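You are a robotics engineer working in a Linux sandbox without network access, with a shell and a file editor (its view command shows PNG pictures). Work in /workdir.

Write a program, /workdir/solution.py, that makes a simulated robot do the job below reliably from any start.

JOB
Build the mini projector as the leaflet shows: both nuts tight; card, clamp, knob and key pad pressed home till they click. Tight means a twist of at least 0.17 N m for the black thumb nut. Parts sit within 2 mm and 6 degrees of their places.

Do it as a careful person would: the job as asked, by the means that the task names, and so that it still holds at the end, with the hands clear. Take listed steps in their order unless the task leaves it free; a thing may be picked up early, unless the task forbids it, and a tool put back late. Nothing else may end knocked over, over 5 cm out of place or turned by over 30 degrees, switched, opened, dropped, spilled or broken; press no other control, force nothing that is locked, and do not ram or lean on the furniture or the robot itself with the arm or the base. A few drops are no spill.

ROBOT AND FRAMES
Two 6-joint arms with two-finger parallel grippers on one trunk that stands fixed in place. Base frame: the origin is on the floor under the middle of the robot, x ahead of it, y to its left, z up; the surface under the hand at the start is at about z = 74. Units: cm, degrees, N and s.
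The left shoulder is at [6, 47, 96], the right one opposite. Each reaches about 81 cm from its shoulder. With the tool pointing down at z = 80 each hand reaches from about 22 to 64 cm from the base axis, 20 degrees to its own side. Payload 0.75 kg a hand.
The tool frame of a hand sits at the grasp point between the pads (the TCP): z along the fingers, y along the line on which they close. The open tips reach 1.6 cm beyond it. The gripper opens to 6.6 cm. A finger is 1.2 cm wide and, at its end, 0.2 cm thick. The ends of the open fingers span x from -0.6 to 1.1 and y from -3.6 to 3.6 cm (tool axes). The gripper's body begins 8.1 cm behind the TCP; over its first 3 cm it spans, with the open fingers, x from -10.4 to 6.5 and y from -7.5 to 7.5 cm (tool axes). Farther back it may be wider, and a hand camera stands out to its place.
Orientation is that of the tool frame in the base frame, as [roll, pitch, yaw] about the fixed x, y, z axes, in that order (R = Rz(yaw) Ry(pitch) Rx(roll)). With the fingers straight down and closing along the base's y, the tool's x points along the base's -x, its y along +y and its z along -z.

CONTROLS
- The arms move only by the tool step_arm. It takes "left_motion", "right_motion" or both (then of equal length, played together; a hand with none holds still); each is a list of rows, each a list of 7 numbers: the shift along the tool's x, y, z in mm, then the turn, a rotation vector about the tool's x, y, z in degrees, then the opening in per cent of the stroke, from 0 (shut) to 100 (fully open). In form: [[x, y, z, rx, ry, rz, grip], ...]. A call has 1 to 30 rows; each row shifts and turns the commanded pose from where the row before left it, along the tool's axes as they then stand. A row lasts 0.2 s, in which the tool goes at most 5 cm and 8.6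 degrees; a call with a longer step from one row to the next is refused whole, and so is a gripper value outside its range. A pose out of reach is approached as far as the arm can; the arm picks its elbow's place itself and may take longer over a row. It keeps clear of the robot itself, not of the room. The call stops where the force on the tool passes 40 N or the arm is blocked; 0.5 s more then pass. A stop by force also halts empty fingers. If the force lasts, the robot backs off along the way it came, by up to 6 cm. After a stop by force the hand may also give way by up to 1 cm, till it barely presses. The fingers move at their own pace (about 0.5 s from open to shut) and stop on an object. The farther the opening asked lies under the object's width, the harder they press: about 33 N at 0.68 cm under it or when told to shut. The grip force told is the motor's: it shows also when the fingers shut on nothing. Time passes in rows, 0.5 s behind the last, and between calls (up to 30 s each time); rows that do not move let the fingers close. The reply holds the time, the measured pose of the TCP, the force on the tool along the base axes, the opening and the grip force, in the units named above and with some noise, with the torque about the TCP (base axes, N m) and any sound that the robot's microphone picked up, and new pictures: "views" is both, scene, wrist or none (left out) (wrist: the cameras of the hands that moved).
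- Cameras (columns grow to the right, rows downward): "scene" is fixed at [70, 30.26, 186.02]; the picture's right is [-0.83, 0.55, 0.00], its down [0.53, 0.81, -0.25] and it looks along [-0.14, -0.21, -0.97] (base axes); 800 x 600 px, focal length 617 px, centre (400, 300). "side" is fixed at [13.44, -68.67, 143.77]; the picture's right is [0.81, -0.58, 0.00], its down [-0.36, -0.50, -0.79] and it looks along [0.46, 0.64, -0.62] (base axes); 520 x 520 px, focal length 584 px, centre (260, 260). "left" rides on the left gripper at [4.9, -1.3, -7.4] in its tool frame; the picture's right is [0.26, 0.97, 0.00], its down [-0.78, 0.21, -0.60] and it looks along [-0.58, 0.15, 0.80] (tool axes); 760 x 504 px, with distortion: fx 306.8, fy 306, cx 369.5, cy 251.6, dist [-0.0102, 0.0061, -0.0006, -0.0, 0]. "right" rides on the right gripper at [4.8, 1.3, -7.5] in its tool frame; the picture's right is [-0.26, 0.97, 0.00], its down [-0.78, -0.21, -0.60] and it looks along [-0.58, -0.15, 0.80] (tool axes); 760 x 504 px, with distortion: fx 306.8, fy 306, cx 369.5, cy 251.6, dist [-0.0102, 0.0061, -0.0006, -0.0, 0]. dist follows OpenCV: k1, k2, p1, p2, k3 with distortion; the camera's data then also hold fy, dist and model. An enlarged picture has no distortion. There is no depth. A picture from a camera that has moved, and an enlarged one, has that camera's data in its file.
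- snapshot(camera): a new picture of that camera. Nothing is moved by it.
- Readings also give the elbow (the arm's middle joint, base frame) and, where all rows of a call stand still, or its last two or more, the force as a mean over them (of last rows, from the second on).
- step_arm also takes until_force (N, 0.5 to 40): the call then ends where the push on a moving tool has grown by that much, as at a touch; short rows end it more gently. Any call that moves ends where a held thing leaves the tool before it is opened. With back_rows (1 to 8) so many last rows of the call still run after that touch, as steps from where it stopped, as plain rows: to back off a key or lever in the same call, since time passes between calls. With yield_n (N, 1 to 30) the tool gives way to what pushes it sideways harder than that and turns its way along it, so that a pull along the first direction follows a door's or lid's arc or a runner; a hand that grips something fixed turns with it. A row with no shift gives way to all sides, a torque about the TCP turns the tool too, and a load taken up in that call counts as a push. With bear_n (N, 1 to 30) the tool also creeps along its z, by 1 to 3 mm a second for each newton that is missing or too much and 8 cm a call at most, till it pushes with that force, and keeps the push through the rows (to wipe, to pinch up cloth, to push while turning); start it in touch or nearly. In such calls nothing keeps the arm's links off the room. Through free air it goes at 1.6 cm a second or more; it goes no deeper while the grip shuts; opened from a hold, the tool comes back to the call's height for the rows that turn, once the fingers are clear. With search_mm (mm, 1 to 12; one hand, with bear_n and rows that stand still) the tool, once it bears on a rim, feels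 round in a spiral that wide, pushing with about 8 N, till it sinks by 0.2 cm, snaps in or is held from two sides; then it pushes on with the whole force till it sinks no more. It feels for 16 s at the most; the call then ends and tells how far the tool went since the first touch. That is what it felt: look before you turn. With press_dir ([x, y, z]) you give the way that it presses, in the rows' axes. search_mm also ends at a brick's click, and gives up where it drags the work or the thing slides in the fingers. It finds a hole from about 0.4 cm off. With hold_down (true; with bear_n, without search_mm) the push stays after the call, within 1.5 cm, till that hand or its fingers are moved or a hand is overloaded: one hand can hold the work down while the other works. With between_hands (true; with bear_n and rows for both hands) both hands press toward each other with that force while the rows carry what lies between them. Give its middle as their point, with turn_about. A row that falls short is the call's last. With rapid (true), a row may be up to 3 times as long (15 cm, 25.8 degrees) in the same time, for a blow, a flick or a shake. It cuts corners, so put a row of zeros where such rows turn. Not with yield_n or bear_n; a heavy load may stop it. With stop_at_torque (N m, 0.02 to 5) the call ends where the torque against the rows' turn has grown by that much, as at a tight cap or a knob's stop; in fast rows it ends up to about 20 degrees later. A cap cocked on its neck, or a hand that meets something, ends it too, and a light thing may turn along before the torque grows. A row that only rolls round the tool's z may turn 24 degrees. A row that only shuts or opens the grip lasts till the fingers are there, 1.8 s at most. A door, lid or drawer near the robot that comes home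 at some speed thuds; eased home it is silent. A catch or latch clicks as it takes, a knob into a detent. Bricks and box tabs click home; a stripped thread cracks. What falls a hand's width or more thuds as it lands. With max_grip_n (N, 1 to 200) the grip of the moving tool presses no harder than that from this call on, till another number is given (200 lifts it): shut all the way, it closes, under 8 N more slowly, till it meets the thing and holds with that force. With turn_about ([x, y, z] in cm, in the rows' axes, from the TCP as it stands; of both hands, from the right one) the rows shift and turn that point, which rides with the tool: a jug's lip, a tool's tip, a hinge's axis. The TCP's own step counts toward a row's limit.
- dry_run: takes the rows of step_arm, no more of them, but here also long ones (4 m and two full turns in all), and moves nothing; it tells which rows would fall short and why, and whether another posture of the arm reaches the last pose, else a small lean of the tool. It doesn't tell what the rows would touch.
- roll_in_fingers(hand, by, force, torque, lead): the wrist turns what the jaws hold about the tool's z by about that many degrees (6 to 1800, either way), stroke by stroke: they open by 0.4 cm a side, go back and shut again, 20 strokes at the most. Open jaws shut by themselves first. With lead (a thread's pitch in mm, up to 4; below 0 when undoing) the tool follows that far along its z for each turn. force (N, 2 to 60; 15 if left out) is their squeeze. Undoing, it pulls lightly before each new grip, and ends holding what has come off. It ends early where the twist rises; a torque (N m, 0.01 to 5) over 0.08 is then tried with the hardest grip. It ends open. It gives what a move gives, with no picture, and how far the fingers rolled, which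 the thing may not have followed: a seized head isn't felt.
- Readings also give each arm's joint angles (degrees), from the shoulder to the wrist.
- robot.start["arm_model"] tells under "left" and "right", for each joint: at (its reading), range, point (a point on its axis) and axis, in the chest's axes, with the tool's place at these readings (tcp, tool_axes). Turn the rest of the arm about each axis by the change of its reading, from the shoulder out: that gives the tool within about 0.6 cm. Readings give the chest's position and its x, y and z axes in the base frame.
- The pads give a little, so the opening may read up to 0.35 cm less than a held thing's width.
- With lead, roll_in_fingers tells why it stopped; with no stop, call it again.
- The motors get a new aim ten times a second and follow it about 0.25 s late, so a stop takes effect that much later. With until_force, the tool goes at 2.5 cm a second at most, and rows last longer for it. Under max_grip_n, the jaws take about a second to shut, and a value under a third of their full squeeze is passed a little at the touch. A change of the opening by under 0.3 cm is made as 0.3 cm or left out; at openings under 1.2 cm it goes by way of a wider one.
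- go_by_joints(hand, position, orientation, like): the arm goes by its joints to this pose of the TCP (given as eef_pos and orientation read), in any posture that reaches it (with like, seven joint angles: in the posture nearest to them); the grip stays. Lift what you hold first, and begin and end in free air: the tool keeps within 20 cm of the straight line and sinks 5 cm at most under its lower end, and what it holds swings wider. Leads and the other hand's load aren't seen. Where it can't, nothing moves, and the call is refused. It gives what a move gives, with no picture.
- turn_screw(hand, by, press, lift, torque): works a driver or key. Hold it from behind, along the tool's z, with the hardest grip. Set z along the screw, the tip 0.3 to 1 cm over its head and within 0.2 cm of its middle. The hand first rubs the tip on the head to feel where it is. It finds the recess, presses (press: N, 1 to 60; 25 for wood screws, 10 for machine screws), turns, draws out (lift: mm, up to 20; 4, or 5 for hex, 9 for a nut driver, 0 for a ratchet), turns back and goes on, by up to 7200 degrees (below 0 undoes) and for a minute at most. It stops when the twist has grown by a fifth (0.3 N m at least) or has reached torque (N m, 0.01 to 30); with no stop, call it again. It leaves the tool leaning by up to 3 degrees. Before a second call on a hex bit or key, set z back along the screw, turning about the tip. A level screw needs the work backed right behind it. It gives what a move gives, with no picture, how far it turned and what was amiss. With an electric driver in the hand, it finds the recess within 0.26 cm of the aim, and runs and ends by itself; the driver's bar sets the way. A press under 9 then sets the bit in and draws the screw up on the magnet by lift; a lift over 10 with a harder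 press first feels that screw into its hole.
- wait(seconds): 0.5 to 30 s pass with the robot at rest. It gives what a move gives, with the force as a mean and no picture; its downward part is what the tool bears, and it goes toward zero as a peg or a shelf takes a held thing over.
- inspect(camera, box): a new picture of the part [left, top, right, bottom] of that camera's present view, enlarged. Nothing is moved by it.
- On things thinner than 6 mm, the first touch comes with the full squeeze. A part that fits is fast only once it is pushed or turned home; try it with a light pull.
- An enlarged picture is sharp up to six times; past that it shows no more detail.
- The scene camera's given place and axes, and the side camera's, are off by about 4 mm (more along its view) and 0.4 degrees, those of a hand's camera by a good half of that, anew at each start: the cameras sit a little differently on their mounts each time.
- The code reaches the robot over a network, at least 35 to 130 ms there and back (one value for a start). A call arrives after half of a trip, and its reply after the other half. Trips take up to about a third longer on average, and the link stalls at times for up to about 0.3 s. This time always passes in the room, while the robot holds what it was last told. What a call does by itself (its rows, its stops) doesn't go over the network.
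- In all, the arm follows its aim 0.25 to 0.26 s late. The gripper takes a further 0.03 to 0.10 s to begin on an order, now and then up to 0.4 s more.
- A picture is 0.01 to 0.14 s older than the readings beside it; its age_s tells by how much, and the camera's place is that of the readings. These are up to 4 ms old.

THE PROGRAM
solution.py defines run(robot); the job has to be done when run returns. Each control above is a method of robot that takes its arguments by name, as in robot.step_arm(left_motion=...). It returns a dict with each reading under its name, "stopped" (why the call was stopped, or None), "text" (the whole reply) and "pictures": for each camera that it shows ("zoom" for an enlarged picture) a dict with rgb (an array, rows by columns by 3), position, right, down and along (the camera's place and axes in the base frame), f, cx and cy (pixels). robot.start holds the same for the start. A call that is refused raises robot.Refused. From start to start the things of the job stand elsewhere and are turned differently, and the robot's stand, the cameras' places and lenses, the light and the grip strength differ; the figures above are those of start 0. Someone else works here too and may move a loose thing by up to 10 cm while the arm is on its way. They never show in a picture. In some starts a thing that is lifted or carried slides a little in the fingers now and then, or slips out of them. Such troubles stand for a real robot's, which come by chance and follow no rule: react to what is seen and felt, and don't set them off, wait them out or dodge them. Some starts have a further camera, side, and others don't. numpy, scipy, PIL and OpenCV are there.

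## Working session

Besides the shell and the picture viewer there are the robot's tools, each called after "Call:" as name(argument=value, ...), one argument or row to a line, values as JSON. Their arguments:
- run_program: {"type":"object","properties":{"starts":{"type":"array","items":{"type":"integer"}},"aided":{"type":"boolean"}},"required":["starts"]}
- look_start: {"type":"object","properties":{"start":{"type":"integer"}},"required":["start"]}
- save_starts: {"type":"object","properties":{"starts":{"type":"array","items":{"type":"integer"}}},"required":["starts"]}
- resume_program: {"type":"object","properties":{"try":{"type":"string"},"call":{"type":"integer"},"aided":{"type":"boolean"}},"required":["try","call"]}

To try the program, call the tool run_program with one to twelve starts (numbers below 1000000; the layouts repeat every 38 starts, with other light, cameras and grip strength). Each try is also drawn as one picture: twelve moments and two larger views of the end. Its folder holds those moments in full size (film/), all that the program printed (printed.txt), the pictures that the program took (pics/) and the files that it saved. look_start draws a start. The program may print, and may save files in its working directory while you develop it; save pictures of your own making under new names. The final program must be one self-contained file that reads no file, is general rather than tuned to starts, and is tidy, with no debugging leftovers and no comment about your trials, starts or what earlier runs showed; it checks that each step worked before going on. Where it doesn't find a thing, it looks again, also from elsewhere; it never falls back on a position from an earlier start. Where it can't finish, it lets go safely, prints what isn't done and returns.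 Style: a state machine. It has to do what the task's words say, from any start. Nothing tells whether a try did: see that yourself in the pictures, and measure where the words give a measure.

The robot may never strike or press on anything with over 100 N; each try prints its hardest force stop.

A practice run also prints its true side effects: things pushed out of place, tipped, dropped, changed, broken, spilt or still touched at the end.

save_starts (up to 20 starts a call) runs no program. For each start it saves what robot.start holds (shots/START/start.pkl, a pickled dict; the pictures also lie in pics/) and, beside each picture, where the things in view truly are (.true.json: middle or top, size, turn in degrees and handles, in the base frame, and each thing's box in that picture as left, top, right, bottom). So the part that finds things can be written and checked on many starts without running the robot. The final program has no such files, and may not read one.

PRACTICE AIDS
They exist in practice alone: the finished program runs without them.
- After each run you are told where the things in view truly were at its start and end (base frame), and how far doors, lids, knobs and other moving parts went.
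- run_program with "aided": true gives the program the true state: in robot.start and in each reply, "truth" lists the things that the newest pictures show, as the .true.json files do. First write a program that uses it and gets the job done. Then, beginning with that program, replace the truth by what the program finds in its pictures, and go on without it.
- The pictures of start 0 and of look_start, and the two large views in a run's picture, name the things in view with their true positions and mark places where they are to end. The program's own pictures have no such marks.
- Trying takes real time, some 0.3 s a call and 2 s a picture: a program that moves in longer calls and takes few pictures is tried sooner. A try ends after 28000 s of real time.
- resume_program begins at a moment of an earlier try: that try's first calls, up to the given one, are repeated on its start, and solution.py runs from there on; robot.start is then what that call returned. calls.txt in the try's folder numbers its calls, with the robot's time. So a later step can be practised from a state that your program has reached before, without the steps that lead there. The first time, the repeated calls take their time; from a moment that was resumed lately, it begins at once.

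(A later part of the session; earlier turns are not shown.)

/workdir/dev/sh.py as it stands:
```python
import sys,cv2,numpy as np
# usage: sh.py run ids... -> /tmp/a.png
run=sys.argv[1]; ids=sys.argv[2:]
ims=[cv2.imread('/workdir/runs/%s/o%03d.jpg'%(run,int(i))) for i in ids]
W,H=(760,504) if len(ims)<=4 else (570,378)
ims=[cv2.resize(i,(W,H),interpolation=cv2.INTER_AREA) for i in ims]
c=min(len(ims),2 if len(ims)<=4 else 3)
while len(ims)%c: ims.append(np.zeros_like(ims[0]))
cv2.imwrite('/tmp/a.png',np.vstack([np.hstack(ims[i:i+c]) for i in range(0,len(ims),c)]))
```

```bash
cd /workdir; grep -v -e '^   enter' -e fingers runs/022_start5/log.txt | cut -c1-150 | sed -n 121,190p; grep -c . runs/022_start5/log.txt;  grep plan runs/022_start5/log.txt | tail -5
```

```text
RELEASE t=252 cpu=19 c143
VERIFY t=256 cpu=19 c145
   see #35 cover 0.55 d=[-16.5 -0.9 -2.3] [1.4 -0.9 9.0] err [-2 -2 -2]
   see #36 nut 0.46 d=[-1.6 2.4 -3.3] [3.9 4.8 -0.3] err [-205 190 58]
   VERIFY nut [-0.8 0.5 -0.4] [2.2 2.9 0.1]
CHOOSE t=256 cpu=19 c146
   plan nut right w2.2~ lean37->(28,-32)37
   TEXT c148 left hand out of reach, approached as far as the arm can: row 7 (row 7: joint 6 at its end (1 is at the shoulder); short by 1.4 cm and 5.
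APPROACH t=265 cpu=20 c148
   see #37 nut 0.40 d=[0.7 -1.4 -2.4] [0.0 0.1 -2.4] err [-3 -1 -2]
GRASP t=274 cpu=20 c151
   servo [0.3 1.5 -3.9]
   see #38 nut 0.35 d=[0.3 0.5 -0.8] [0.1 -0.0 -1.0] err [-4 -1 -1]
   servo [-0.2 -0.2 -1.5] [-1.8 -1.0 -1.0]
   grip 2.04 of 2.20 f=32.7
LIFT t=281 cpu=20 c156
   see #39 nut 0.36 d=[-1.3 3.0 -2.3] [-6.1 7.0 -5.7] err [-3 -0 -3]
CARRY t=284 cpu=21 c158
   see #40 nut 0.44 d=[-0.1 -0.3 1.0] [2.7 1.0 1.7] err [-6 -1 -3]
SET_DOWN t=288 cpu=21 c160
   servo [0.5 0.4 4.5] [0.7 1.2 1.0] [-0.5 0.6 -0.8]
RELEASE t=293 cpu=21 c163
CHOOSE t=297 cpu=21 c165
   plan nut right w2.2~ lean0->(28,-32)0
APPROACH t=297 cpu=22 c165
   see #41 nut 0.34 d=[0.6 -0.9 -3.2] [0.1 0.0 3.9] err [-4 -2 -3]
GRASP t=301 cpu=22 c167
   servo [1.4 -0.0 0.1]
   see #42 nut 0.37 d=[1.8 -0.4 -1.8] [0.1 0.2 0.6] err [-3 -2 -2]
   servo [1.7 0.7 1.4] [2.1 0.7 1.1]
   grip 2.07 of 2.20 f=32.1
LIFT t=307 cpu=22 c172
   see #43 nut 0.53 d=[1.5 -2.0 -2.3] [-5.9 3.3 5.9] err [-3 -3 -3]
CARRY t=310 cpu=22 c174
   see #44 nut 0.47 d=[-0.1 -0.3 -0.5] [-0.0 -1.5 -0.2] err [-3 -4 -3]
SET_DOWN t=314 cpu=22 c176
   servo [0.1 -2.0 0.9] [0.5 -0.9 -0.7] [0.4 -0.2 -1.3]
RELEASE t=318 cpu=22 c179
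CHOOSE t=323 cpu=22 c181
   plan nut right w2.2~ lean0->(28,-32)0
APPROACH t=323 cpu=23 c181
   see #45 nut 0.35 d=[-0.1 1.4 -2.6] [0.4 0.1 1.5] err [-4 -1 -3]
GRASP t=333 cpu=23 c184
   servo [-0.7 -0.1 -0.3]
   see #46 nut 0.40 d=[0.5 1.5 -1.5] [-0.1 -0.1 -2.7] err [-3 -0 -1]
   servo [-0.6 0.6 0.1] [-0.2 0.8 0.7]
   grip 2.02 of 2.20 f=33.5
LIFT t=340 cpu=23 c189
   see #47 nut 0.50 d=[1.3 0.3 -1.4] [-2.6 2.5 -3.9] err [-4 -0 -2]
CARRY t=342 cpu=23 c191
   see #48 nut 0.55 d=[0.4 0.3 -0.8] [-0.6 -0.1 0.4] err [-2 -0 -3]
SET_DOWN t=345 cpu=23 c193
   servo [0.2 1.8 1.1] [0.6 0.9 -0.0] [0.4 0.6 -1.7]
RELEASE t=349 cpu=23 c196
CHOOSE t=354 cpu=23 c198
   plan nut right w2.2~ lean0->(28,-32)0
APPROACH t=354 cpu=24 c198
   see #49 nut 0.38 d=[-0.7 -0.9 -2.6] [0.2 -0.1 -5.3] err [-3 -1 -3]
GRASP t=356 cpu=24 c200
   servo [-1.9 -0.0 -1.8]
   see #50 nut 0.40 d=[0.4 1.1 -1.8] [0.1 -0.2 -1.8] err [-3 -1 -2]
   servo [-1.1 -0.7 0.4] [0.4 -0.3 -0.6]
   grip 2.07 of 2.20 f=32.5
LIFT t=363 cpu=24 c205
   see #51 nut 0.54 d=[1.6 0.9 -1.5] [-2.4 3.0 -6.4] err [-2 -0 -2]
CARRY t=365 cpu=24 c207
   see #52 nut 0.51 d=[0.2 0.2 -0.4] [-0.3 -0.4 -1.0] err [-3 -1 -2]
SET_DOWN t=366 cpu=24 c209
   servo [-0.0 -1.2 -0.2] [1.4 -0.8 0.1] [1.5 -1.0 -1.5]
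RELEASE t=371 cpu=24 c212
964
   plan nut right w2.2~ lean0->(28,-32)0
   plan nut right w2.2~ lean0->(28,-32)0
   plan nut right w2.2~ lean0->(28,-32)0
   plan nut right w2.2~ lean0->(28,-32)0
   plan nut right w2.2~ lean0->(28,-32)0
```

```bash
cd /workdir; python dev/sh.py 022_start5 32 34 36 38
```

```text
(no output)
```

View /tmp/a.png

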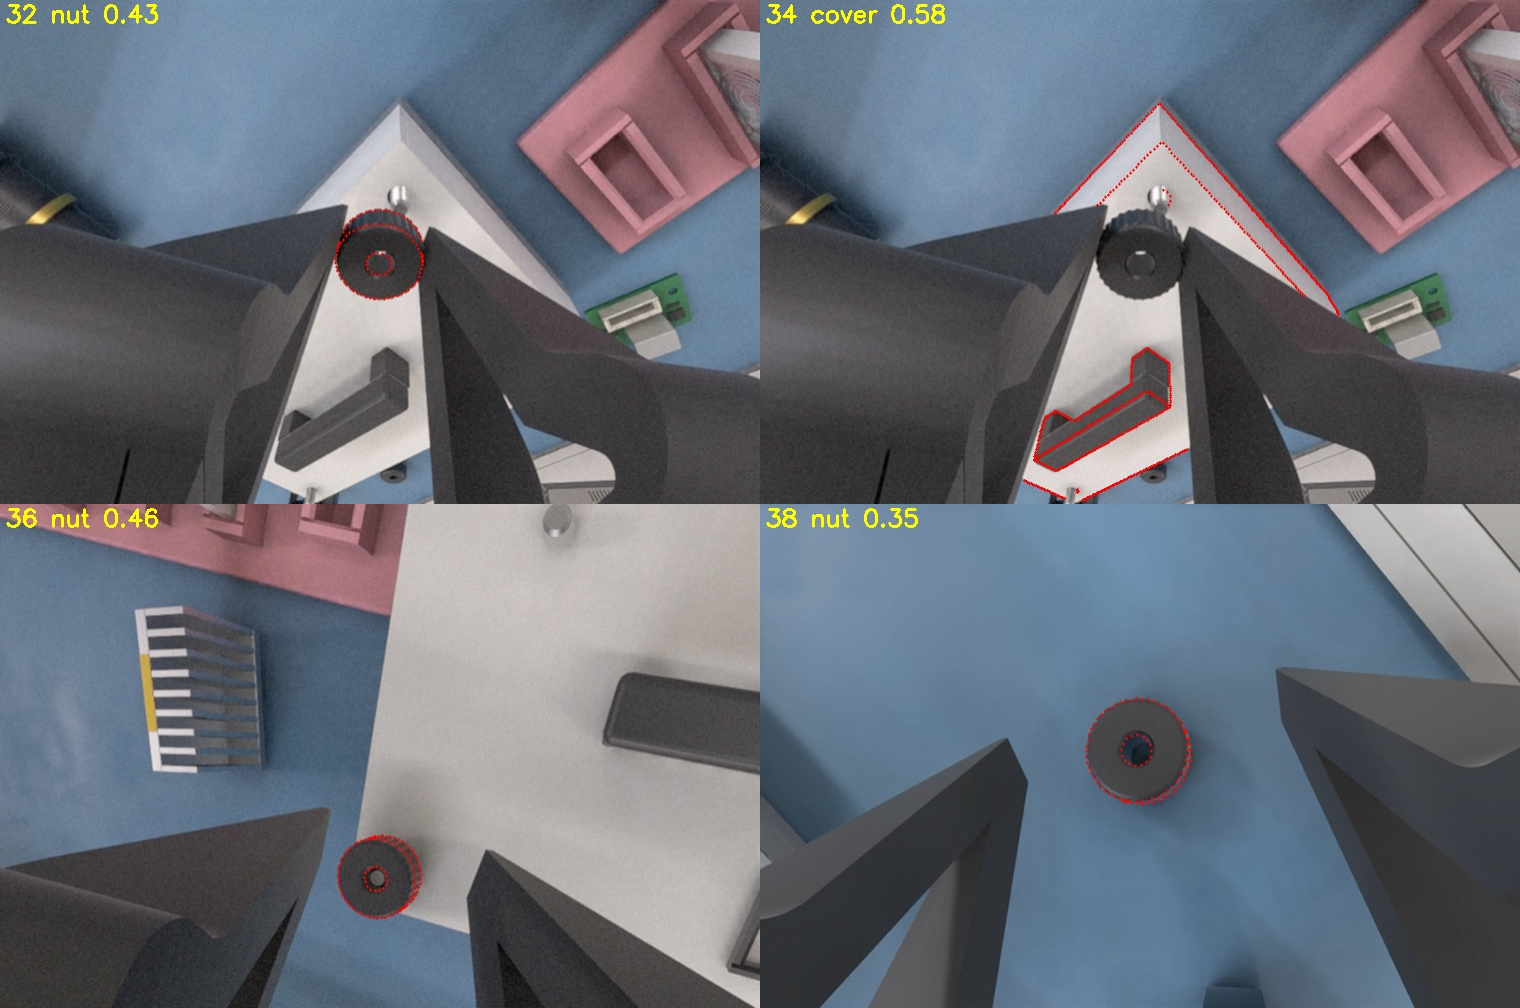

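```bash
cd /workdir; wc -l src/* dev/*; cat build.sh
```

```text
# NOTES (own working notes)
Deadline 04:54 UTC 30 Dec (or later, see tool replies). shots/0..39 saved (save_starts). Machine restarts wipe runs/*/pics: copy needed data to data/
      4 src/05_note.py
    168 src/10_geom.py
    108 src/20_shape.py
    272 src/30_parts.py
    274 src/40_vision.py
     73 src/45_match.py
     83 src/50_belief.py
    175 src/55_arm.py
    247 src/60_sight.py
    250 src/70_plan.py
    443 src/80_job.py
      0 dev/__pycache__
     36 dev/ba.py
     26 dev/cal1.py
     38 dev/cal2.py
     28 dev/cal3.py
     30 dev/cal4.py
     11 dev/camfix.py
     35 dev/collect1.py
     39 dev/collect2.py
     38 dev/collect3.py
     24 dev/collect4.py
     15 dev/crops.py
     20 dev/ctl.py
      7 dev/ctl2.py
     15 dev/ctl3.py
      8 dev/ctl4.py
      9 dev/ctl5.py
     29 dev/dbg.py
     30 dev/ds.py
     48 dev/exp1.py
     28 dev/exp2.py
     19 dev/fake.py
     10 dev/hooks.py
      3 dev/lib.py
     25 dev/m2.py
     38 dev/m_ch2.py
     56 dev/m_chassis.py
     37 dev/m_finger.py
     11 dev/m_finger2.py
     73 dev/m_parts.py
     23 dev/m_room.py
     98 dev/notes.py
      9 dev/sh.py
     42 dev/simple.py
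     12 dev/t_diag.py
     48 dev/t_plan.py
     29 dev/t_survey.py
      7 dev/truth.py
     14 dev/vw.py
   3165 total
#!/bin/bash
# build.sh            -> final solution (note(...) lines stripped)
# build.sh dev [code] -> with dev notes (and an extra line of code): DEV_TROUBLES, DEV_SAVE, DEV_VIEWS, DEV_RESUME, DEV_ONLY, DEV_UNTIL, DEV_HOOK
cd /workdir
if [ "$1" = dev ]; then cat src/[1-9]*.py dev/notes.py dev/hooks.py > solution.py; echo "$2" >> solution.py
else cat src/[1-9]*.py | grep -v '^\s*note(' > solution.py; fi
python -c "import ast;ast.parse(open('solution.py').read())" && wc -l solution.pywc: dev/__pycache__: Is a directory
```

```bash
cd /workdir; cat src/10_geom.py src/20_shape.py src/30_parts.py
```

```text
import collections
import functools
import itertools
import math

import cv2
import numpy as np
from scipy.spatial import ConvexHull
from scipy.spatial.transform import Rotation

TABLE = 74.0
HANDS = ("left", "right")
UP = np.array([0.0, 0.0, 1.0])
DEG = math.pi / 180


# ---------------------------------------------------------------- rigid poses (4 x 4, cm)

def shift(x=0.0, y=0.0, z=0.0):
    T = np.eye(4)
    T[:3, 3] = x, y, z
    return T


def turn(axis, degrees):
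    """Rotation about the x (0), y (1) or z (2) axis."""
    c, s = math.cos(degrees * DEG), math.sin(degrees * DEG)
    i, j = (axis + 1) % 3, (axis + 2) % 3
    T = np.eye(4)
    T[i, i] = T[j, j] = c
    T[i, j], T[j, i] = -s, s
    return T


def inv(T):
    out = np.eye(4)
    out[:3, :3] = T[:3, :3].T
    out[:3, 3] = -T[:3, :3].T @ T[:3, 3]
    return out


def apply(T, points):
    return np.asarray(points) @ T[:3, :3].T + T[:3, 3]


def from_twist(v):
    """Pose from a shift (cm) and a rotation vector (radians)."""
    T = np.eye(4)
    T[:3, :3] = cv2.Rodrigues(np.asarray(v[3:6], float))[0]
    T[:3, 3] = v[:3]
    return T


def to_twist(T):
    return np.r_[T[:3, 3], Rotation.from_matrix(T[:3, :3]).as_rotvec()]


def adjoint(T):
    """Carries a twist from the frame's own axes and origin to those of its parent."""
    A = np.kron(np.eye(2), T[:3, :3])
    A[:3, 3:] = np.cross(T[:3, 3], T[:3, :3].T).T
    return A


def blend(A, B, t):
    return A @ from_twist(t * to_twist(inv(A) @ B))


def gap(A, B):
    """Distance (cm) and angle (degrees) between two poses."""
    cos = (np.trace(A[:3, :3].T @ B[:3, :3]) - 1) / 2
    return float(np.linalg.norm(A[:3, 3] - B[:3, 3])), math.acos(min(1.0, max(-1.0, cos))) / DEG


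def unit(v):
    v = np.asarray(v, float)
    return v / np.maximum(np.linalg.norm(v, axis=-1, keepdims=True), 1e-12)


def wrap(degrees):
    return (degrees + 180.0) % 360.0 - 180.0


def heading(T, axis=0):
    return math.atan2(T[1, axis], T[0, axis]) / DEG


def raised(T, height):
    return shift(z=height) @ T


def tool_down(x, y, z, yaw=0.0, lean=0.0):
    """Tool pose with the fingers down; at yaw 0 the camera side faces the robot."""
    return shift(x, y, z) @ turn(2, yaw) @ turn(1, 180 - lean)


# ---------------------------------------------------------------- arm kinematics

MIRROR = {"left": -1.0, "right": 1.0}
SHOULDER = {"left": np.array([6.0, 47.0, 96.0]), "right": np.array([6.0, -47.0, 96.0])}
ELBOW_AHEAD, ELBOW_UP, FOREARM, HAND_LENGTH = 5.955, 30.0, 30.0, 19.97
UPPER_ARM = math.hypot(ELBOW_AHEAD, ELBOW_UP)
JOINT_LOW = np.array([-120.0, -98.0, 25.0, -100.0, 14.0, -168.0])
JOINT_HIGH = np.array([120.0, 69.3, 172.0, 100.0, 120.0, 168.0])
LINK_MASSES = ((1, 1.3, (2, 0, 15)), (2, 1.1, (15, 0, 0)), (4, 0.4, (2, 0, 0)), (5, 0.7, (8, 0, 1.5)))


def link_frames(hand, q):
    """Frames at the six joints (degrees) and, last, the tool frame."""
    s = MIRROR[hand]
    waist = shift(*SHOULDER[hand]) @ turn(2, s * q[0])
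    upper = waist @ turn(1, q[1])
    elbow = upper @ shift(ELBOW_AHEAD, 0, ELBOW_UP) @ turn(1, q[2] - 90)
    fore = elbow @ shift(FOREARM) @ turn(0, s * q[3])
    wrist = fore @ turn(1, q[4])
    palm = wrist @ turn(0, s * q[5])
    return [waist, upper, elbow, fore, wrist, palm, palm @ shift(HAND_LENGTH) @ turn(1, 90)]


def forward(hand, q):
    return link_frames(hand, q)[-1]


def jacobian(hand, q):
    """Tool motion (cm and radians, base axes) for a radian of each joint."""
    frames = link_frames(hand, q)
    s = MIRROR[hand]
    axes = np.array([F[:3, k] * sign for F, k, sign in zip(frames, (2, 1, 1, 0, 1, 0), (s, 1, 1, s, 1, s))])
    levers = frames[-1][:3, 3] - np.array([F[:3, 3] for F in frames[:6]])
    return np.vstack([np.cross(axes, levers).T, axes.T])


def inverse(hand, T):
    """Joint angles for tool poses (... x 4 x 4), elbow up and wrist bent down; NaN out of reach."""
    s = MIRROR[hand]
    w = T[..., :3, 3] - HAND_LENGTH * T[..., :3, 2] - SHOULDER[hand]
    level, span = np.hypot(w[..., 0], w[..., 1]), np.linalg.norm(w, axis=-1)
    span = np.where((span < UPPER_ARM + FOREARM) & (level > 4), span, np.nan)
    bearing, crank = np.arctan2(w[..., 1], w[..., 0]), math.atan2(ELBOW_AHEAD, ELBOW_UP)
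    elbow = np.arccos((span ** 2 - UPPER_ARM ** 2 - FOREARM ** 2) / (2 * UPPER_ARM * FOREARM)) + crank
    lift = np.arccos((span ** 2 + UPPER_ARM ** 2 - FOREARM ** 2) / (2 * UPPER_ARM * span))
    shoulder = math.pi / 2 - np.arctan2(w[..., 2], level) - lift - crank
    cb, sb, cp, sp = np.cos(bearing), np.sin(bearing), np.sin(shoulder + elbow), -np.cos(shoulder + elbow)
    along = np.einsum("...i,...ij->...j", np.stack([cb * cp, sb * cp, -sp], -1), T[..., :3, :3])
    x, y, z = T[..., 0, 2], T[..., 1, 2], T[..., 2, 2]
    twist = np.arctan2(cb * y - sb * x, -(cb * x + sb * y) * sp - cp * z)
    pitch, roll = np.arccos(np.clip(along[..., 2], -1, 1)), np.arctan2(along[..., 1], -along[..., 0])
    return np.stack([s * bearing, shoulder, elbow, s * twist, pitch, s * roll], -1) / DEG


def strain(hand, T):
    """How awkward tool poses are for an arm: about 0 when at ease, infinite where it cannot go."""
    q = inverse(hand, T)
    allowed = ((q > JOINT_LOW) & (q < JOINT_HIGH)).all(-1)
    stretch, twist, roll = (np.maximum(v, 0) for v in (66 - q[..., 2], abs(q[..., 3]) - 40, abs(q[..., 5]) - 130))
    lean = np.arccos(np.clip(-T[..., 2, 2], -1, 1)) / DEG
    return np.where(allowed, (stretch / 24) ** 3 + (twist / 50) ** 2 + (roll / 50) ** 2 + (lean / 35) ** 2
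                    + np.maximum(q[..., 1] - 65, 0) / 2, np.inf)


def gravity_torques(hand, q):
    """Torque (N m) that the arm's own weight puts on each joint."""
    frames, axes = link_frames(hand, q), jacobian(hand, q)[3:].T
    torques = np.zeros(6)
    for link, mass, centre in LINK_MASSES:
        levers = apply(frames[link], centre) - np.array([F[:3, 3] for F in frames[:link + 1]])
        torques[:link + 1] += (axes[:link + 1] * np.cross(levers, -0.0981 * mass * UP)).sum(1)
    return torques


# ---------------------------------------------------------------- solid models

class Solid:
    """A convex body of one colour. A ghost hides what is behind it but offers no edges."""

    def __init__(self, points, colour, ghost=False):
        self.points = np.asarray(points, float)
        self.colour = np.asarray(colour, float)
        self.ghost = ghost

    def moved(self, T):
        return Solid(apply(T, self.points), self.colour, self.ghost)


def box(x, y, z, colour, ghost=False):
    """A box from its extents: each a (low, high) pair or a half width."""
    spans = [s if np.ndim(s) else (-s, s) for s in (x, y, z)]
    return Solid(list(itertools.product(*spans)), colour, ghost)


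def lathe(profile, colour, x=0.0, y=0.0, sides=20, ghost=False):
    """An upright round body from (radius, height) pairs."""
    angles = (np.arange(sides) + 0.5) * 2 * math.pi / sides
    grow = 2 / (1 + math.cos(math.pi / sides))
    return Solid([(x + r * grow * math.cos(a), y + r * grow * math.sin(a), z) for r, z in profile for a in angles],
                 colour, ghost)


def disc(radius, z, colour, x=0.0, y=0.0, sides=20, ghost=False):
    return lathe([(radius, z[0]), (radius, z[1])], colour, x, y, sides, ghost)


def wall(inner, thick, span, z, lead, colour):
    """A wall facing -x at x = inner, with its upper inner edge bevelled by lead = (width, depth)."""
    outline = [(inner, z[0]), (inner + thick, z[0]), (inner + thick, z[1]), (inner + lead[0], z[1]),
               (inner, z[1] - lead[1])]
    return Solid([(x, y, h) for x, h in outline for y in span], colour)


def pocket(T, half_x, half_y, thick, z, lead, colour):
    """Four bevelled walls round a rectangular seat."""
    ends = wall(half_y, thick, (-half_x - thick, half_x + thick), z, lead, colour)
    sides = wall(half_x, thick, (-half_y, half_y), z, lead, colour)
    return [(ends if angle % 180 else sides).moved(T @ turn(2, angle)) for angle in (0, 90, 180, 270)]


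def hull_faces(points):
    """Face planes of a convex hull, and its edges as (vertex, vertex, face, face)."""
    hull = ConvexHull(points)
    _, first, face_of = np.unique(np.round(hull.equations * 2e3), axis=0, return_index=True, return_inverse=True)
    face_of = face_of.ravel()
    edges = []
    for k, (corners, others) in enumerate(zip(hull.simplices, hull.neighbors)):
        for j, other in enumerate(others):
            if other > k and face_of[other] != face_of[k]:
                edges.append((corners[j - 1], corners[j - 2], face_of[k], face_of[other]))
    return hull.equations[first], np.array(edges)


class Shape:
    """Convex solids joined into one rigid model, with points sampled along its edges."""

    def __init__(self, solids, spacing=0.12):
        self.solids = solids
        planes, colours, edges, wire, self.face_start, self.vertex_start = [], [], [], [], [0], [0]
        for solid in solids:
            faces, links = hull_faces(solid.points)
            wire += [np.linspace(a, b, 2 + int(np.linalg.norm(b - a) / (4 * spacing))) for a, b in solid.points[links[:, :2]]]
            if not solid.ghost:
                edges.append(links + np.repeat([self.vertex_start[-1], self.face_start[-1]], 2))
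            planes.append(faces)
            colours.append(np.tile(solid.colour, (len(faces), 1)))
            self.face_start.append(self.face_start[-1] + len(faces))
            self.vertex_start.append(self.vertex_start[-1] + len(solid.points))
        self.planes, self.colours = np.vstack(planes), np.vstack(colours)
        self.vertices = np.vstack([s.points for s in solids])
        self.wire = np.unique(np.vstack(wire).round(2), axis=0)
        self.low, self.high = self.vertices.min(0), self.vertices.max(0)
        self.centre = (self.low + self.high) / 2
        self.radius = float(np.linalg.norm(self.vertices - self.centre, axis=1).max())
        edges = np.vstack(edges) if edges else np.zeros((0, 4), int)
        lengths = np.linalg.norm(self.vertices[edges[:, 1]] - self.vertices[edges[:, 0]], axis=1)
        counts = np.round(lengths / spacing).astype(int)
        self.links = np.repeat(edges, counts, axis=0)
        self.along = np.concatenate([(np.arange(n) + 0.5) / n for n in counts] + [[]])[:, None]
        a, b = self.vertices[self.links[:, 0]], self.vertices[self.links[:, 1]]
        self.samples, self.tangents = a + self.along * (b - a), unit(b - a)
        self.normals = self.planes[self.links[:, 2:], :3]
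        self.smooth = (self.normals[:, 0] * self.normals[:, 1]).sum(1) > 0.88

    def distance(self, points, far):
        """The least distance of these points from the shape, below zero inside it, and far at the most."""
        points = points[((points > self.low - far) & (points < self.high + far)).all(1)]
        if not len(points):
            return far
        return min(far, float(np.maximum.reduceat(self.planes[:, :3] @ points.T + self.planes[:, 3:], self.face_start[:-1]).min()))


def clearance(shape, pose, items, far=1.0):
    """How close a posed shape comes to the (shape, pose) items."""
    centre = apply(pose, shape.centre)
    for other, place in items:
        if np.linalg.norm(apply(place, other.centre) - centre) < shape.radius + other.radius + far:
            T = inv(place) @ pose
            far = min(far, other.distance(apply(T, shape.wire), max(far, 0)), shape.distance(apply(inv(T), other.wire), max(far, 0)))
    return far


# ---------------------------------------------------------------- the kit, measured in cm

CLOTH = (70, 105, 135)
GREY, DARK, STEEL, WHITE = (105, 105, 108), (42, 42, 44), (165, 165, 165), (210, 210, 205)
PINK, YELLOW = (190, 115, 125), (220, 185, 48)
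FLOOR, RIM, LEAD = 0.8, 1.6, (0.12, 0.12)
POSTS = ((8.3, 5.0), (-8.3, -5.0))
LID = 4.7
TIP, TIP_MIDDLE, FULL_OPENING = 1.6, 0.36, 6.6


def plate_guides(T, slots, half):
    """Two grooved uprights that take plates at these places along x."""
    solids = []
    for side in (T, T @ turn(2, 180)):
        solids.append(wall(half, 0.315, (slots[0] - 0.7, slots[-1] + 0.7), (FLOOR, 2.4), LEAD, GREY).moved(side @ turn(2, 90)))
        for x, s in itertools.product(slots, (1, -1)):
            rib = wall(0.385, 0.315, sorted((s * (half - 0.5), s * half)), (FLOOR, 2.4), LEAD, GREY)
            solids.append(rib.moved(side @ shift(x) @ turn(2, 90 - 90 * s)))
    return solids


def saddle(T, z, colour):
    """A bar with two horns that holds the lens barrel; z gives its foot, its top and the horns' top."""
    horn = Solid([(x, s * y, h) for x, y, h in ((1.535, 0.3, z[0]), (1.93, 0.3, z[0]), (1.93, 0.3, z[2]),
                                                (1.535, 0.3, z[2] - 0.2), (1.7, 0.3, z[2])) for s in (1, -1)], colour)
    return [box(1.535, 0.3, z[:2], colour).moved(T), horn.moved(T), horn.moved(T @ turn(2, 180))]


def posts():
    solids = []
    for x, y in POSTS:
        solids += [disc(0.43, (FLOOR, 5.9), GREY, x, y, 16), lathe([(0.3, 5.9), (0.3, 6.98), (0.2, 7.1)], STEEL, x, y, 14)]
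    return solids


def chassis():
    solids = [box(9.1, 5.8, (0, FLOOR), (71, 71, 73))]
    for T in (np.eye(4), turn(2, 180)):
        solids += [box(9.5, (5.82, 6.2), (0, RIM), GREY).moved(T), box((9.12, 9.5), 5.82, (0, RIM), GREY).moved(T)]
    for x, y, half_x, half_y, top in ((-7.7, 2.4, 1.035, 2.535, 1.8), (-4.74, 2.4, 1.335, 2.535, 1.5),
                                      (3.7, -2.1, 0.335, 0.635, 1.7), (7.9, -2.1, 0.335, 0.635, 1.7),
                                      (1.3, -3.5, 1.135, 1.535, 1.5), (-6.6, -3.3, 0.635, 2.035, 2.0)):
        solids += pocket(shift(x, y), half_x, half_y, 0.275, (FLOOR, top), LEAD, GREY)
    solids += plate_guides(shift(-0.3, 2.4), (-2.1, -0.7, 0.7, 2.1), 2.535)
    solids += plate_guides(shift(5.8, 2.4) @ turn(2, 45), (0,), 2.835)
    for y in (-3.475, -4.715):
        solids += saddle(shift(5.8, y), (FLOOR, 1.9, 3.4), GREY)
    for x, y in ((-4.8, -4.9), (-1.0, -2.6)):
        solids += [disc(0.45, (FLOOR, 1.3), GREY, x, y, 16), lathe([(0.2, 1.3), (0.2, 1.95), (0.11, 2.1)], GREY, x, y, 10)]
    solids += [disc(0.3, (FLOOR, 1.3), GREY, x, y, 14) for x, y in ((-4.8, -2.1), (-1.0, -4.9))]
    return solids + posts()


def lamp():
    metal = (165, 168, 175)
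    solids = [box(1, 2.5, (0, 0.35), metal), box((0.52, 0.9), 2.49, (0.35, 4.4), metal),
              box((0.52, 0.9), 1.19, (4.4, 4.41), YELLOW), box((0.9, 0.95), 1.0, (1.33, 3.33), WHITE),
              box((0.9, 0.98), 0.6, (1.73, 2.93), YELLOW), box((-0.85, 0.52), 2.38, (0.35, 3.6), (55, 57, 62), True)]
    return solids + [box((-1, 0.52), 0.1, (0.35, 4.4), metal).moved(shift(0, 0.597 * i)) for i in range(-4, 5)]


def funnel():
    horn = [(x, s * y, 2.35 + t * z) for x, y, z in ((0.81, 2.22, 1.79), (-1.3, 0.91, 0.92)) for s in (1, -1) for t in (1, -1)]
    return [box(1.3, 2.5, (0, 0.27), DARK), box((0.81, 1.28), 2.48, (0.27, 4.4), DARK), Solid(horn, (190, 195, 200)),
            box((1.28, 1.29), 2.02, (0.63, 4.07), WHITE)]


def board():
    solids = [box(2.4, 1.9, (0, 0.21), (40, 105, 55)), box(1.0, (-1.5, 0.1), (0.21, 2.0), (190, 190, 192))]
    solids += pocket(shift(-0.4, 1.1), 1.125, 0.325, 0.26, (0.21, 0.93), LEAD, (200, 195, 175))
    chips = (((-2.05, -1.35), (-0.7, 0.1)), ((1.3, 2.1), (-1.3, -0.5)), ((1.4, 2.0), (-0.16, 0.08)))
    return solids + [box(x, y, (0.21, 0.29), DARK) for x, y in chips]


def speaker():
    return [box(1.1, 1.5, (0, 2.2), DARK), disc(0.957, (2.2, 2.27), (195, 195, 190), sides=24)]


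def tile(half_x, half_y, height, radius, colour):
    """An upright slab with rounded corners."""
    arc = [(half_y - radius + radius * math.cos(a), height / 2 - radius + radius * math.sin(a)) for a in np.radians((0, 45, 90))]
    return Solid([(s * half_x, t * y, height / 2 + u * z) for y, z in arc
                  for s, t, u in itertools.product((1, -1), repeat=3)], colour)


def card():
    return [box(1.1, 0.3, (0, 2.6), (175, 42, 42)), box(0.73, 0.33, (1.05, 2.15), (140, 135, 140)), box(0.93, 0.305, (0.02, 0.5), (140, 105, 40))]


def plate(rim, pane, half=2.5):
    return [tile(0.35, half, 4.4, 0.2, rim), box(0.355, half - 0.5, (0.55, 3.85), pane, True)]


def fan():
    return [tile(0.6, 2.0, 4.0, 0.3, (52, 52, 52))]


def lens():
    black, glass = (52, 52, 54), (85, 80, 150)
    rings = ((1.5, (-1.8, 3.1), black), (1.815, (0.39, 0.84), (175, 140, 50)), (1.8, (0.38, 0.85), black), (1.79, (-3.1, -1.8), black),
             (1.2, (3.1, 3.11), glass), (1.25, (-3.11, -3.1), glass))
    return [disc(r, span, colour, sides=32).moved(shift(z=1.75) @ turn(0, -90)) for r, span, colour in rings]


def clamp():
    return [box(2.4, 0.6, (4.2, 4.8), YELLOW)] + [box(x, 0.6, (0, 4.2), YELLOW) for x in ((1.8, 2.4), (-2.4, -1.8))]


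def cover():
    black = (50, 50, 52)
    solids = [box(9.5, 6.2, (0, LID), WHITE), box(3.55, 0.64, (6.1, 6.9), black)]
    solids += [box(x, 0.64, (LID, 6.1), black) for x in ((2.64, 3.55), (-3.55, -2.64))]
    solids += pocket(shift(-3.0, 3.9), 1.94, 0.945, 0.245, (LID, LID + 0.47), LEAD, black)
    solids += [disc(0.33, (LID, LID + 0.005), DARK, x, y, 14) for x, y in POSTS]
    return solids + [lathe([(0.3, LID), (0.3, LID + 0.8), (0.2, LID + 0.9)], STEEL, 5.8, -3.4, 14)]


def nut():
    return [disc(1.1, (0.4, 1.2), DARK, sides=28), disc(0.75, (0, 0.4), DARK, sides=20),
            disc(0.33, (1.2, 1.205), (15, 15, 17), sides=16)]


def keypad():
    return [box(1.87, 0.89, (0, 1.47), (120, 120, 122))] + [disc(0.42, (1.47, 1.53), DARK, x, 0, 16) for x in (-1.16, 0, 1.16)]


def knob():
    return [lathe([(1.36, 0), (1.36, 1.27), (1.23, 1.4)], (60, 135, 130), sides=28)]


def rack():
    solids = [box(12.2, 4.0, (0, 0.6), PINK)]
    for x, half_x, half_y in ((-10, 0.35, 2.5), (-6, 0.35, 2.5), (-2, 0.35, 2.8), (2, 0.35, 2.5), (6, 0.35, 2.5), (10, 0.6, 2)):
        solids += pocket(shift(x), half_x + 0.07, half_y + 0.07, 0.4, (0.6, 1.88), LEAD, PINK)
    return solids


def card_stand():
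    return [box(2.4, 1.8, (0, 0.5), PINK)] + pocket(np.eye(4), 1.17, 0.38, 0.4, (0.5, 1.28), LEAD, PINK)


def cradle():
    return [box(2.8, 3.0, (0, 0.39), PINK)] + [s for y in (-1.41, 1.19) for s in saddle(shift(0, y), (0.39, 0.92, 1.94), PINK)]


def leaflet():
    return [box((0, 0.15), 21.6, (0, 28), (205, 200, 190)).moved(turn(1, 31))]


def platform():
    return [box((-20, 18.2), 61.5, (TABLE + 1, 84.3), (60, 60, 62), True)] + [
        disc(7.5, (84.3, 102), DARK, 6, y, 8, True) for y in (47, -47)]


def fingers(opening, sweep=0.0):
    """The two fingers in the tool frame, with the room they sweep while opening farther."""
    def section(side, z, x, outer):
        return [(a, side * (opening / 2 + b), z) for a in x for b in (0.09 * (TIP - z), outer + sweep / 2)]

    solids = []
    for side in (1, -1):
        waist = section(side, -2.0, (-1.373, 1.565), 1.737)
        root = section(side, -5.0, (-2.8, 2.3), 2.65) + section(side, -7.5, (-2.0, 2.05), 2.65)
        bulge = disc(1.0, sorted((side * (opening / 2 + 0.55), side * (opening / 2 + 2.65))), DARK, sides=12, ghost=True)
        solids += [Solid(section(side, TIP, (-0.143, 0.855), 0.109) + waist, DARK), Solid(waist + root, DARK, True),
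                   bulge.moved(shift(1.93, 0, -4.85) @ turn(0, -90))]
    return solids


PALM = Shape([box(*spans, DARK, True) for spans in (((-2.2, 3.0), 7.6, (-10, -7.6)), ((3.0, 7.0), 3.5, (-10, -6.6)),
                                                    ((-10.4, -2), 4.0, (-13.5, -8.1)), (4, 4, (-23, -10)))], 0.25)
UPPER_LINK = Shape([box((-4, 9), 5, (-4, 34), DARK, True)], 0.5)
FORE_LINK = Shape([box((-3, 33), 4.5, 4, DARK, True)], 0.5)
PLATFORM = Shape(platform(), 0.4)


@functools.lru_cache(maxsize=None)
def jaws(opening, sweep=0.0):
    return Shape(fingers(opening, sweep))


# ---------------------------------------------------------------- the catalogue

HALF_TURN = (np.eye(4), turn(2, 180))
ROUND = tuple(turn(2, angle) for angle in range(0, 360, 30))
SIDES = (np.eye(4), turn(0, 90), turn(0, -90), turn(1, 90), turn(1, -90), turn(0, 180))


class Kind:
    """A sort of thing. Twins are the turns that leave it the same, pinches are (closing axis, middle, width, cost),
    usual counts the sides it is met lying on, and sites are the (kind, pose) places of a holder."""

    def __init__(self, solids, twins=(np.eye(4),), pinches=(), usual=1, sites=(), spacing=0.12):
        self.shape, self.twins, self.pinches, self.usual, self.sites = Shape(solids, spacing), twins, pinches, usual, sites
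        self.large, self.rests = self.shape.radius > 8, []
        for side in SIDES[:1] if self.large or sites else SIDES:
            if not any(np.allclose((side @ twin)[2, :3], rest[2, :3]) for twin in twins for rest in self.rests):
                centre, lowest = apply(side, self.shape.centre), apply(side, self.shape.vertices)[:, 2].min()
                self.rests.append(shift(-centre[0], -centre[1], TABLE - lowest) @ side)


def plate_kind(rim, pane, half=2.5):
    return Kind(plate(rim, pane, half), HALF_TURN, [(1, (0, 0, 3.4), 2 * half, 0), (0, (0, 0, 3.7), 0.7, 0.6),
                                                    (1, (0, 0, 2.2), 2 * half, 1.0), (2, (0, 0, 2.2), 4.4, 1.5)])


def block_pinches(x, y, z, height):
    return [(0, (0, 0, height), x, 0), (1, (0, 0, height), y, 0), (2, (0, 0, z / 2), z, 1.0)]


KINDS = {
    "leaflet": Kind(leaflet(), spacing=0.4),
    "cover": Kind(cover(), pinches=[(1, (0, 0, 6.2), 1.28, 0)]),
    "chassis": Kind(chassis(), pinches=[(1, (-0.3, -0.04, 1.55), 0.815, 0), (0, (-0.3, -0.25, 1.75), 5.6, 0.8)]),
    "rack": Kind(rack(), sites=[(name, shift(x, 0, 0.6)) for name, x in (
        ("blue plate", -10), ("white plate", -6), ("mirror", -2), ("orange plate", 2), ("white plate", 6))]),
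    "stand": Kind(card_stand(), HALF_TURN, sites=[("card", shift(z=0.5))]),
    "cradle": Kind(cradle(), sites=[("lens", shift(z=0.67))]),
    "board": Kind(board(), pinches=[(0, (0, -0.7, 1.0), 2.0, 0), (1, (0, -0.7, 1.3), 1.6, 0.3), (0, (0, -0.7, 0.2), 4.8, 1.5),
                                    (2, (0, -0.7, 1.0), 2.0, 1.5), (0, (-0.4, 1.2, 0.75), 2.77, 1.5)]),
    "speaker": Kind(speaker(), HALF_TURN, block_pinches(2.2, 3.0, 2.2, 1.3)),
    "card": Kind(card(), HALF_TURN, [(0, (0, 0, 1.8), 2.2, 0), (1, (0, 0, 1.8), 0.6, 0.3), (2, (0, 0, 1.3), 2.6, 1.0)]),
    "funnel": Kind(funnel(), pinches=[(1, (1.0, 0, 3.2), 4.96, 0), (0, (0, 0, 2.5), 2.59, 0.8), (2, (1.0, 0, 2.2), 4.4, 1.5)]),
    "lamp": Kind(lamp(), pinches=[(1, (0, 0, 3.3), 4.98, 0), (0, (-0.05, 0, 3.6), 1.9, 0.4), (2, (0, 0, 2.2), 4.4, 1.5)]),
    "orange plate": plate_kind((225, 130, 50), (115, 115, 105)),
    "white plate": plate_kind((215, 212, 205), (150, 140, 145)),
    "blue plate": plate_kind((55, 85, 175), (65, 45, 55)),
    "mirror": plate_kind((65, 150, 80), (160, 130, 135), 2.8),
    "fan": Kind(fan(), HALF_TURN, [(1, (0, 0, 3.0), 4.0, 0), (0, (0, 0, 3.3), 1.2, 0.5), (2, (0, 0, 2.0), 4.0, 1.0)]),
    "lens": Kind(lens(), [shift(z=1.75) @ turn(1, angle) @ shift(z=-1.75) for angle in range(0, 360, 90)],
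                 [(0, (0, -1.0, 1.45), 3.0, 0), (0, (0, 1.9, 1.45), 3.0, 0.6), (0, (0, 2.7, 1.5), 3.0, 1.5), (0, (0, -2.6, 1.5), 3.5, 1.2)]),
    "clamp": Kind(clamp(), HALF_TURN, [(0, (0, 0, 3.9), 4.8, 0), (1, (0, 0, 4.35), 1.2, 0.4), (2, (0, 0, 4.5), 0.6, 0.8),
                                       (0, (0, 0, 1.0), 4.8, 2.0)] + [
        (0, (x, 0, z), 0.6, 1.5) for x in (2.1, -2.1) for z in (0.8, 2.8)], usual=2),
    "nut": Kind(nut(), ROUND, [(0, (0, 0, 0.7), 2.2, 0), (2, (0.7, 0, 0.8), 0.8, 1.5)]),
    "keypad": Kind(keypad(), HALF_TURN, block_pinches(3.74, 1.78, 1.5, 0.75)),
    "knob": Kind(knob(), ROUND, [(0, (0, 0, 0.6), 2.72, 0), (2, (0, 0, 0.7), 1.4, 1.5)]),
}
PAIRS = ("white plate", "nut")


Step = collections.namedtuple("Step", "name host seat depth finish")


def step(name, x, y, z, depth, finish=None, yaw=0, host="chassis"):
    """A part's seat in its host's frame, and how far it slides down its guides."""
    return Step(name, host, shift(x, y, z) @ turn(2, yaw), depth, finish)


LEAFLET_STEPS = (
    step("board", -2.9, -3.5, 1.3, 0.8),
    step("speaker", 1.3, -3.5, FLOOR, 0.7),
    step("card", -0.4, 1.1, 0.21, 0.72, "click", host="board"),
    step("funnel", -4.74, 2.4, FLOOR, 0.7),
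    step("lamp", -7.7, 2.4, FLOOR, 1.0),
    step("orange plate", -1.0, 2.4, FLOOR, 1.6),
    step("white plate", -2.4, 2.4, FLOOR, 1.6),
    step("white plate", 1.8, 2.4, FLOOR, 1.6),
    step("blue plate", 0.4, 2.4, FLOOR, 1.6),
    step("fan", -6.6, -3.3, FLOOR, 1.2),
    step("mirror", 5.8, 2.4, FLOOR, 1.6, yaw=45),
    step("lens", 5.8, -4.7, 1.65, 1.3),
    step("clamp", 5.8, -2.1, FLOOR, 0.9, "click"),
    step("cover", 0, 0, RIM, 1.2),
    step("nut", *POSTS[0], LID, 0.8, "screw", host="cover"),
    step("nut", *POSTS[1], LID, 0.8, "screw", host="cover"),
    step("keypad", -3.0, 3.9, LID, 0.47, "click", host="cover"),
    step("knob", 5.8, -3.4, LID, 0.9, "click", host="cover"),
)
```

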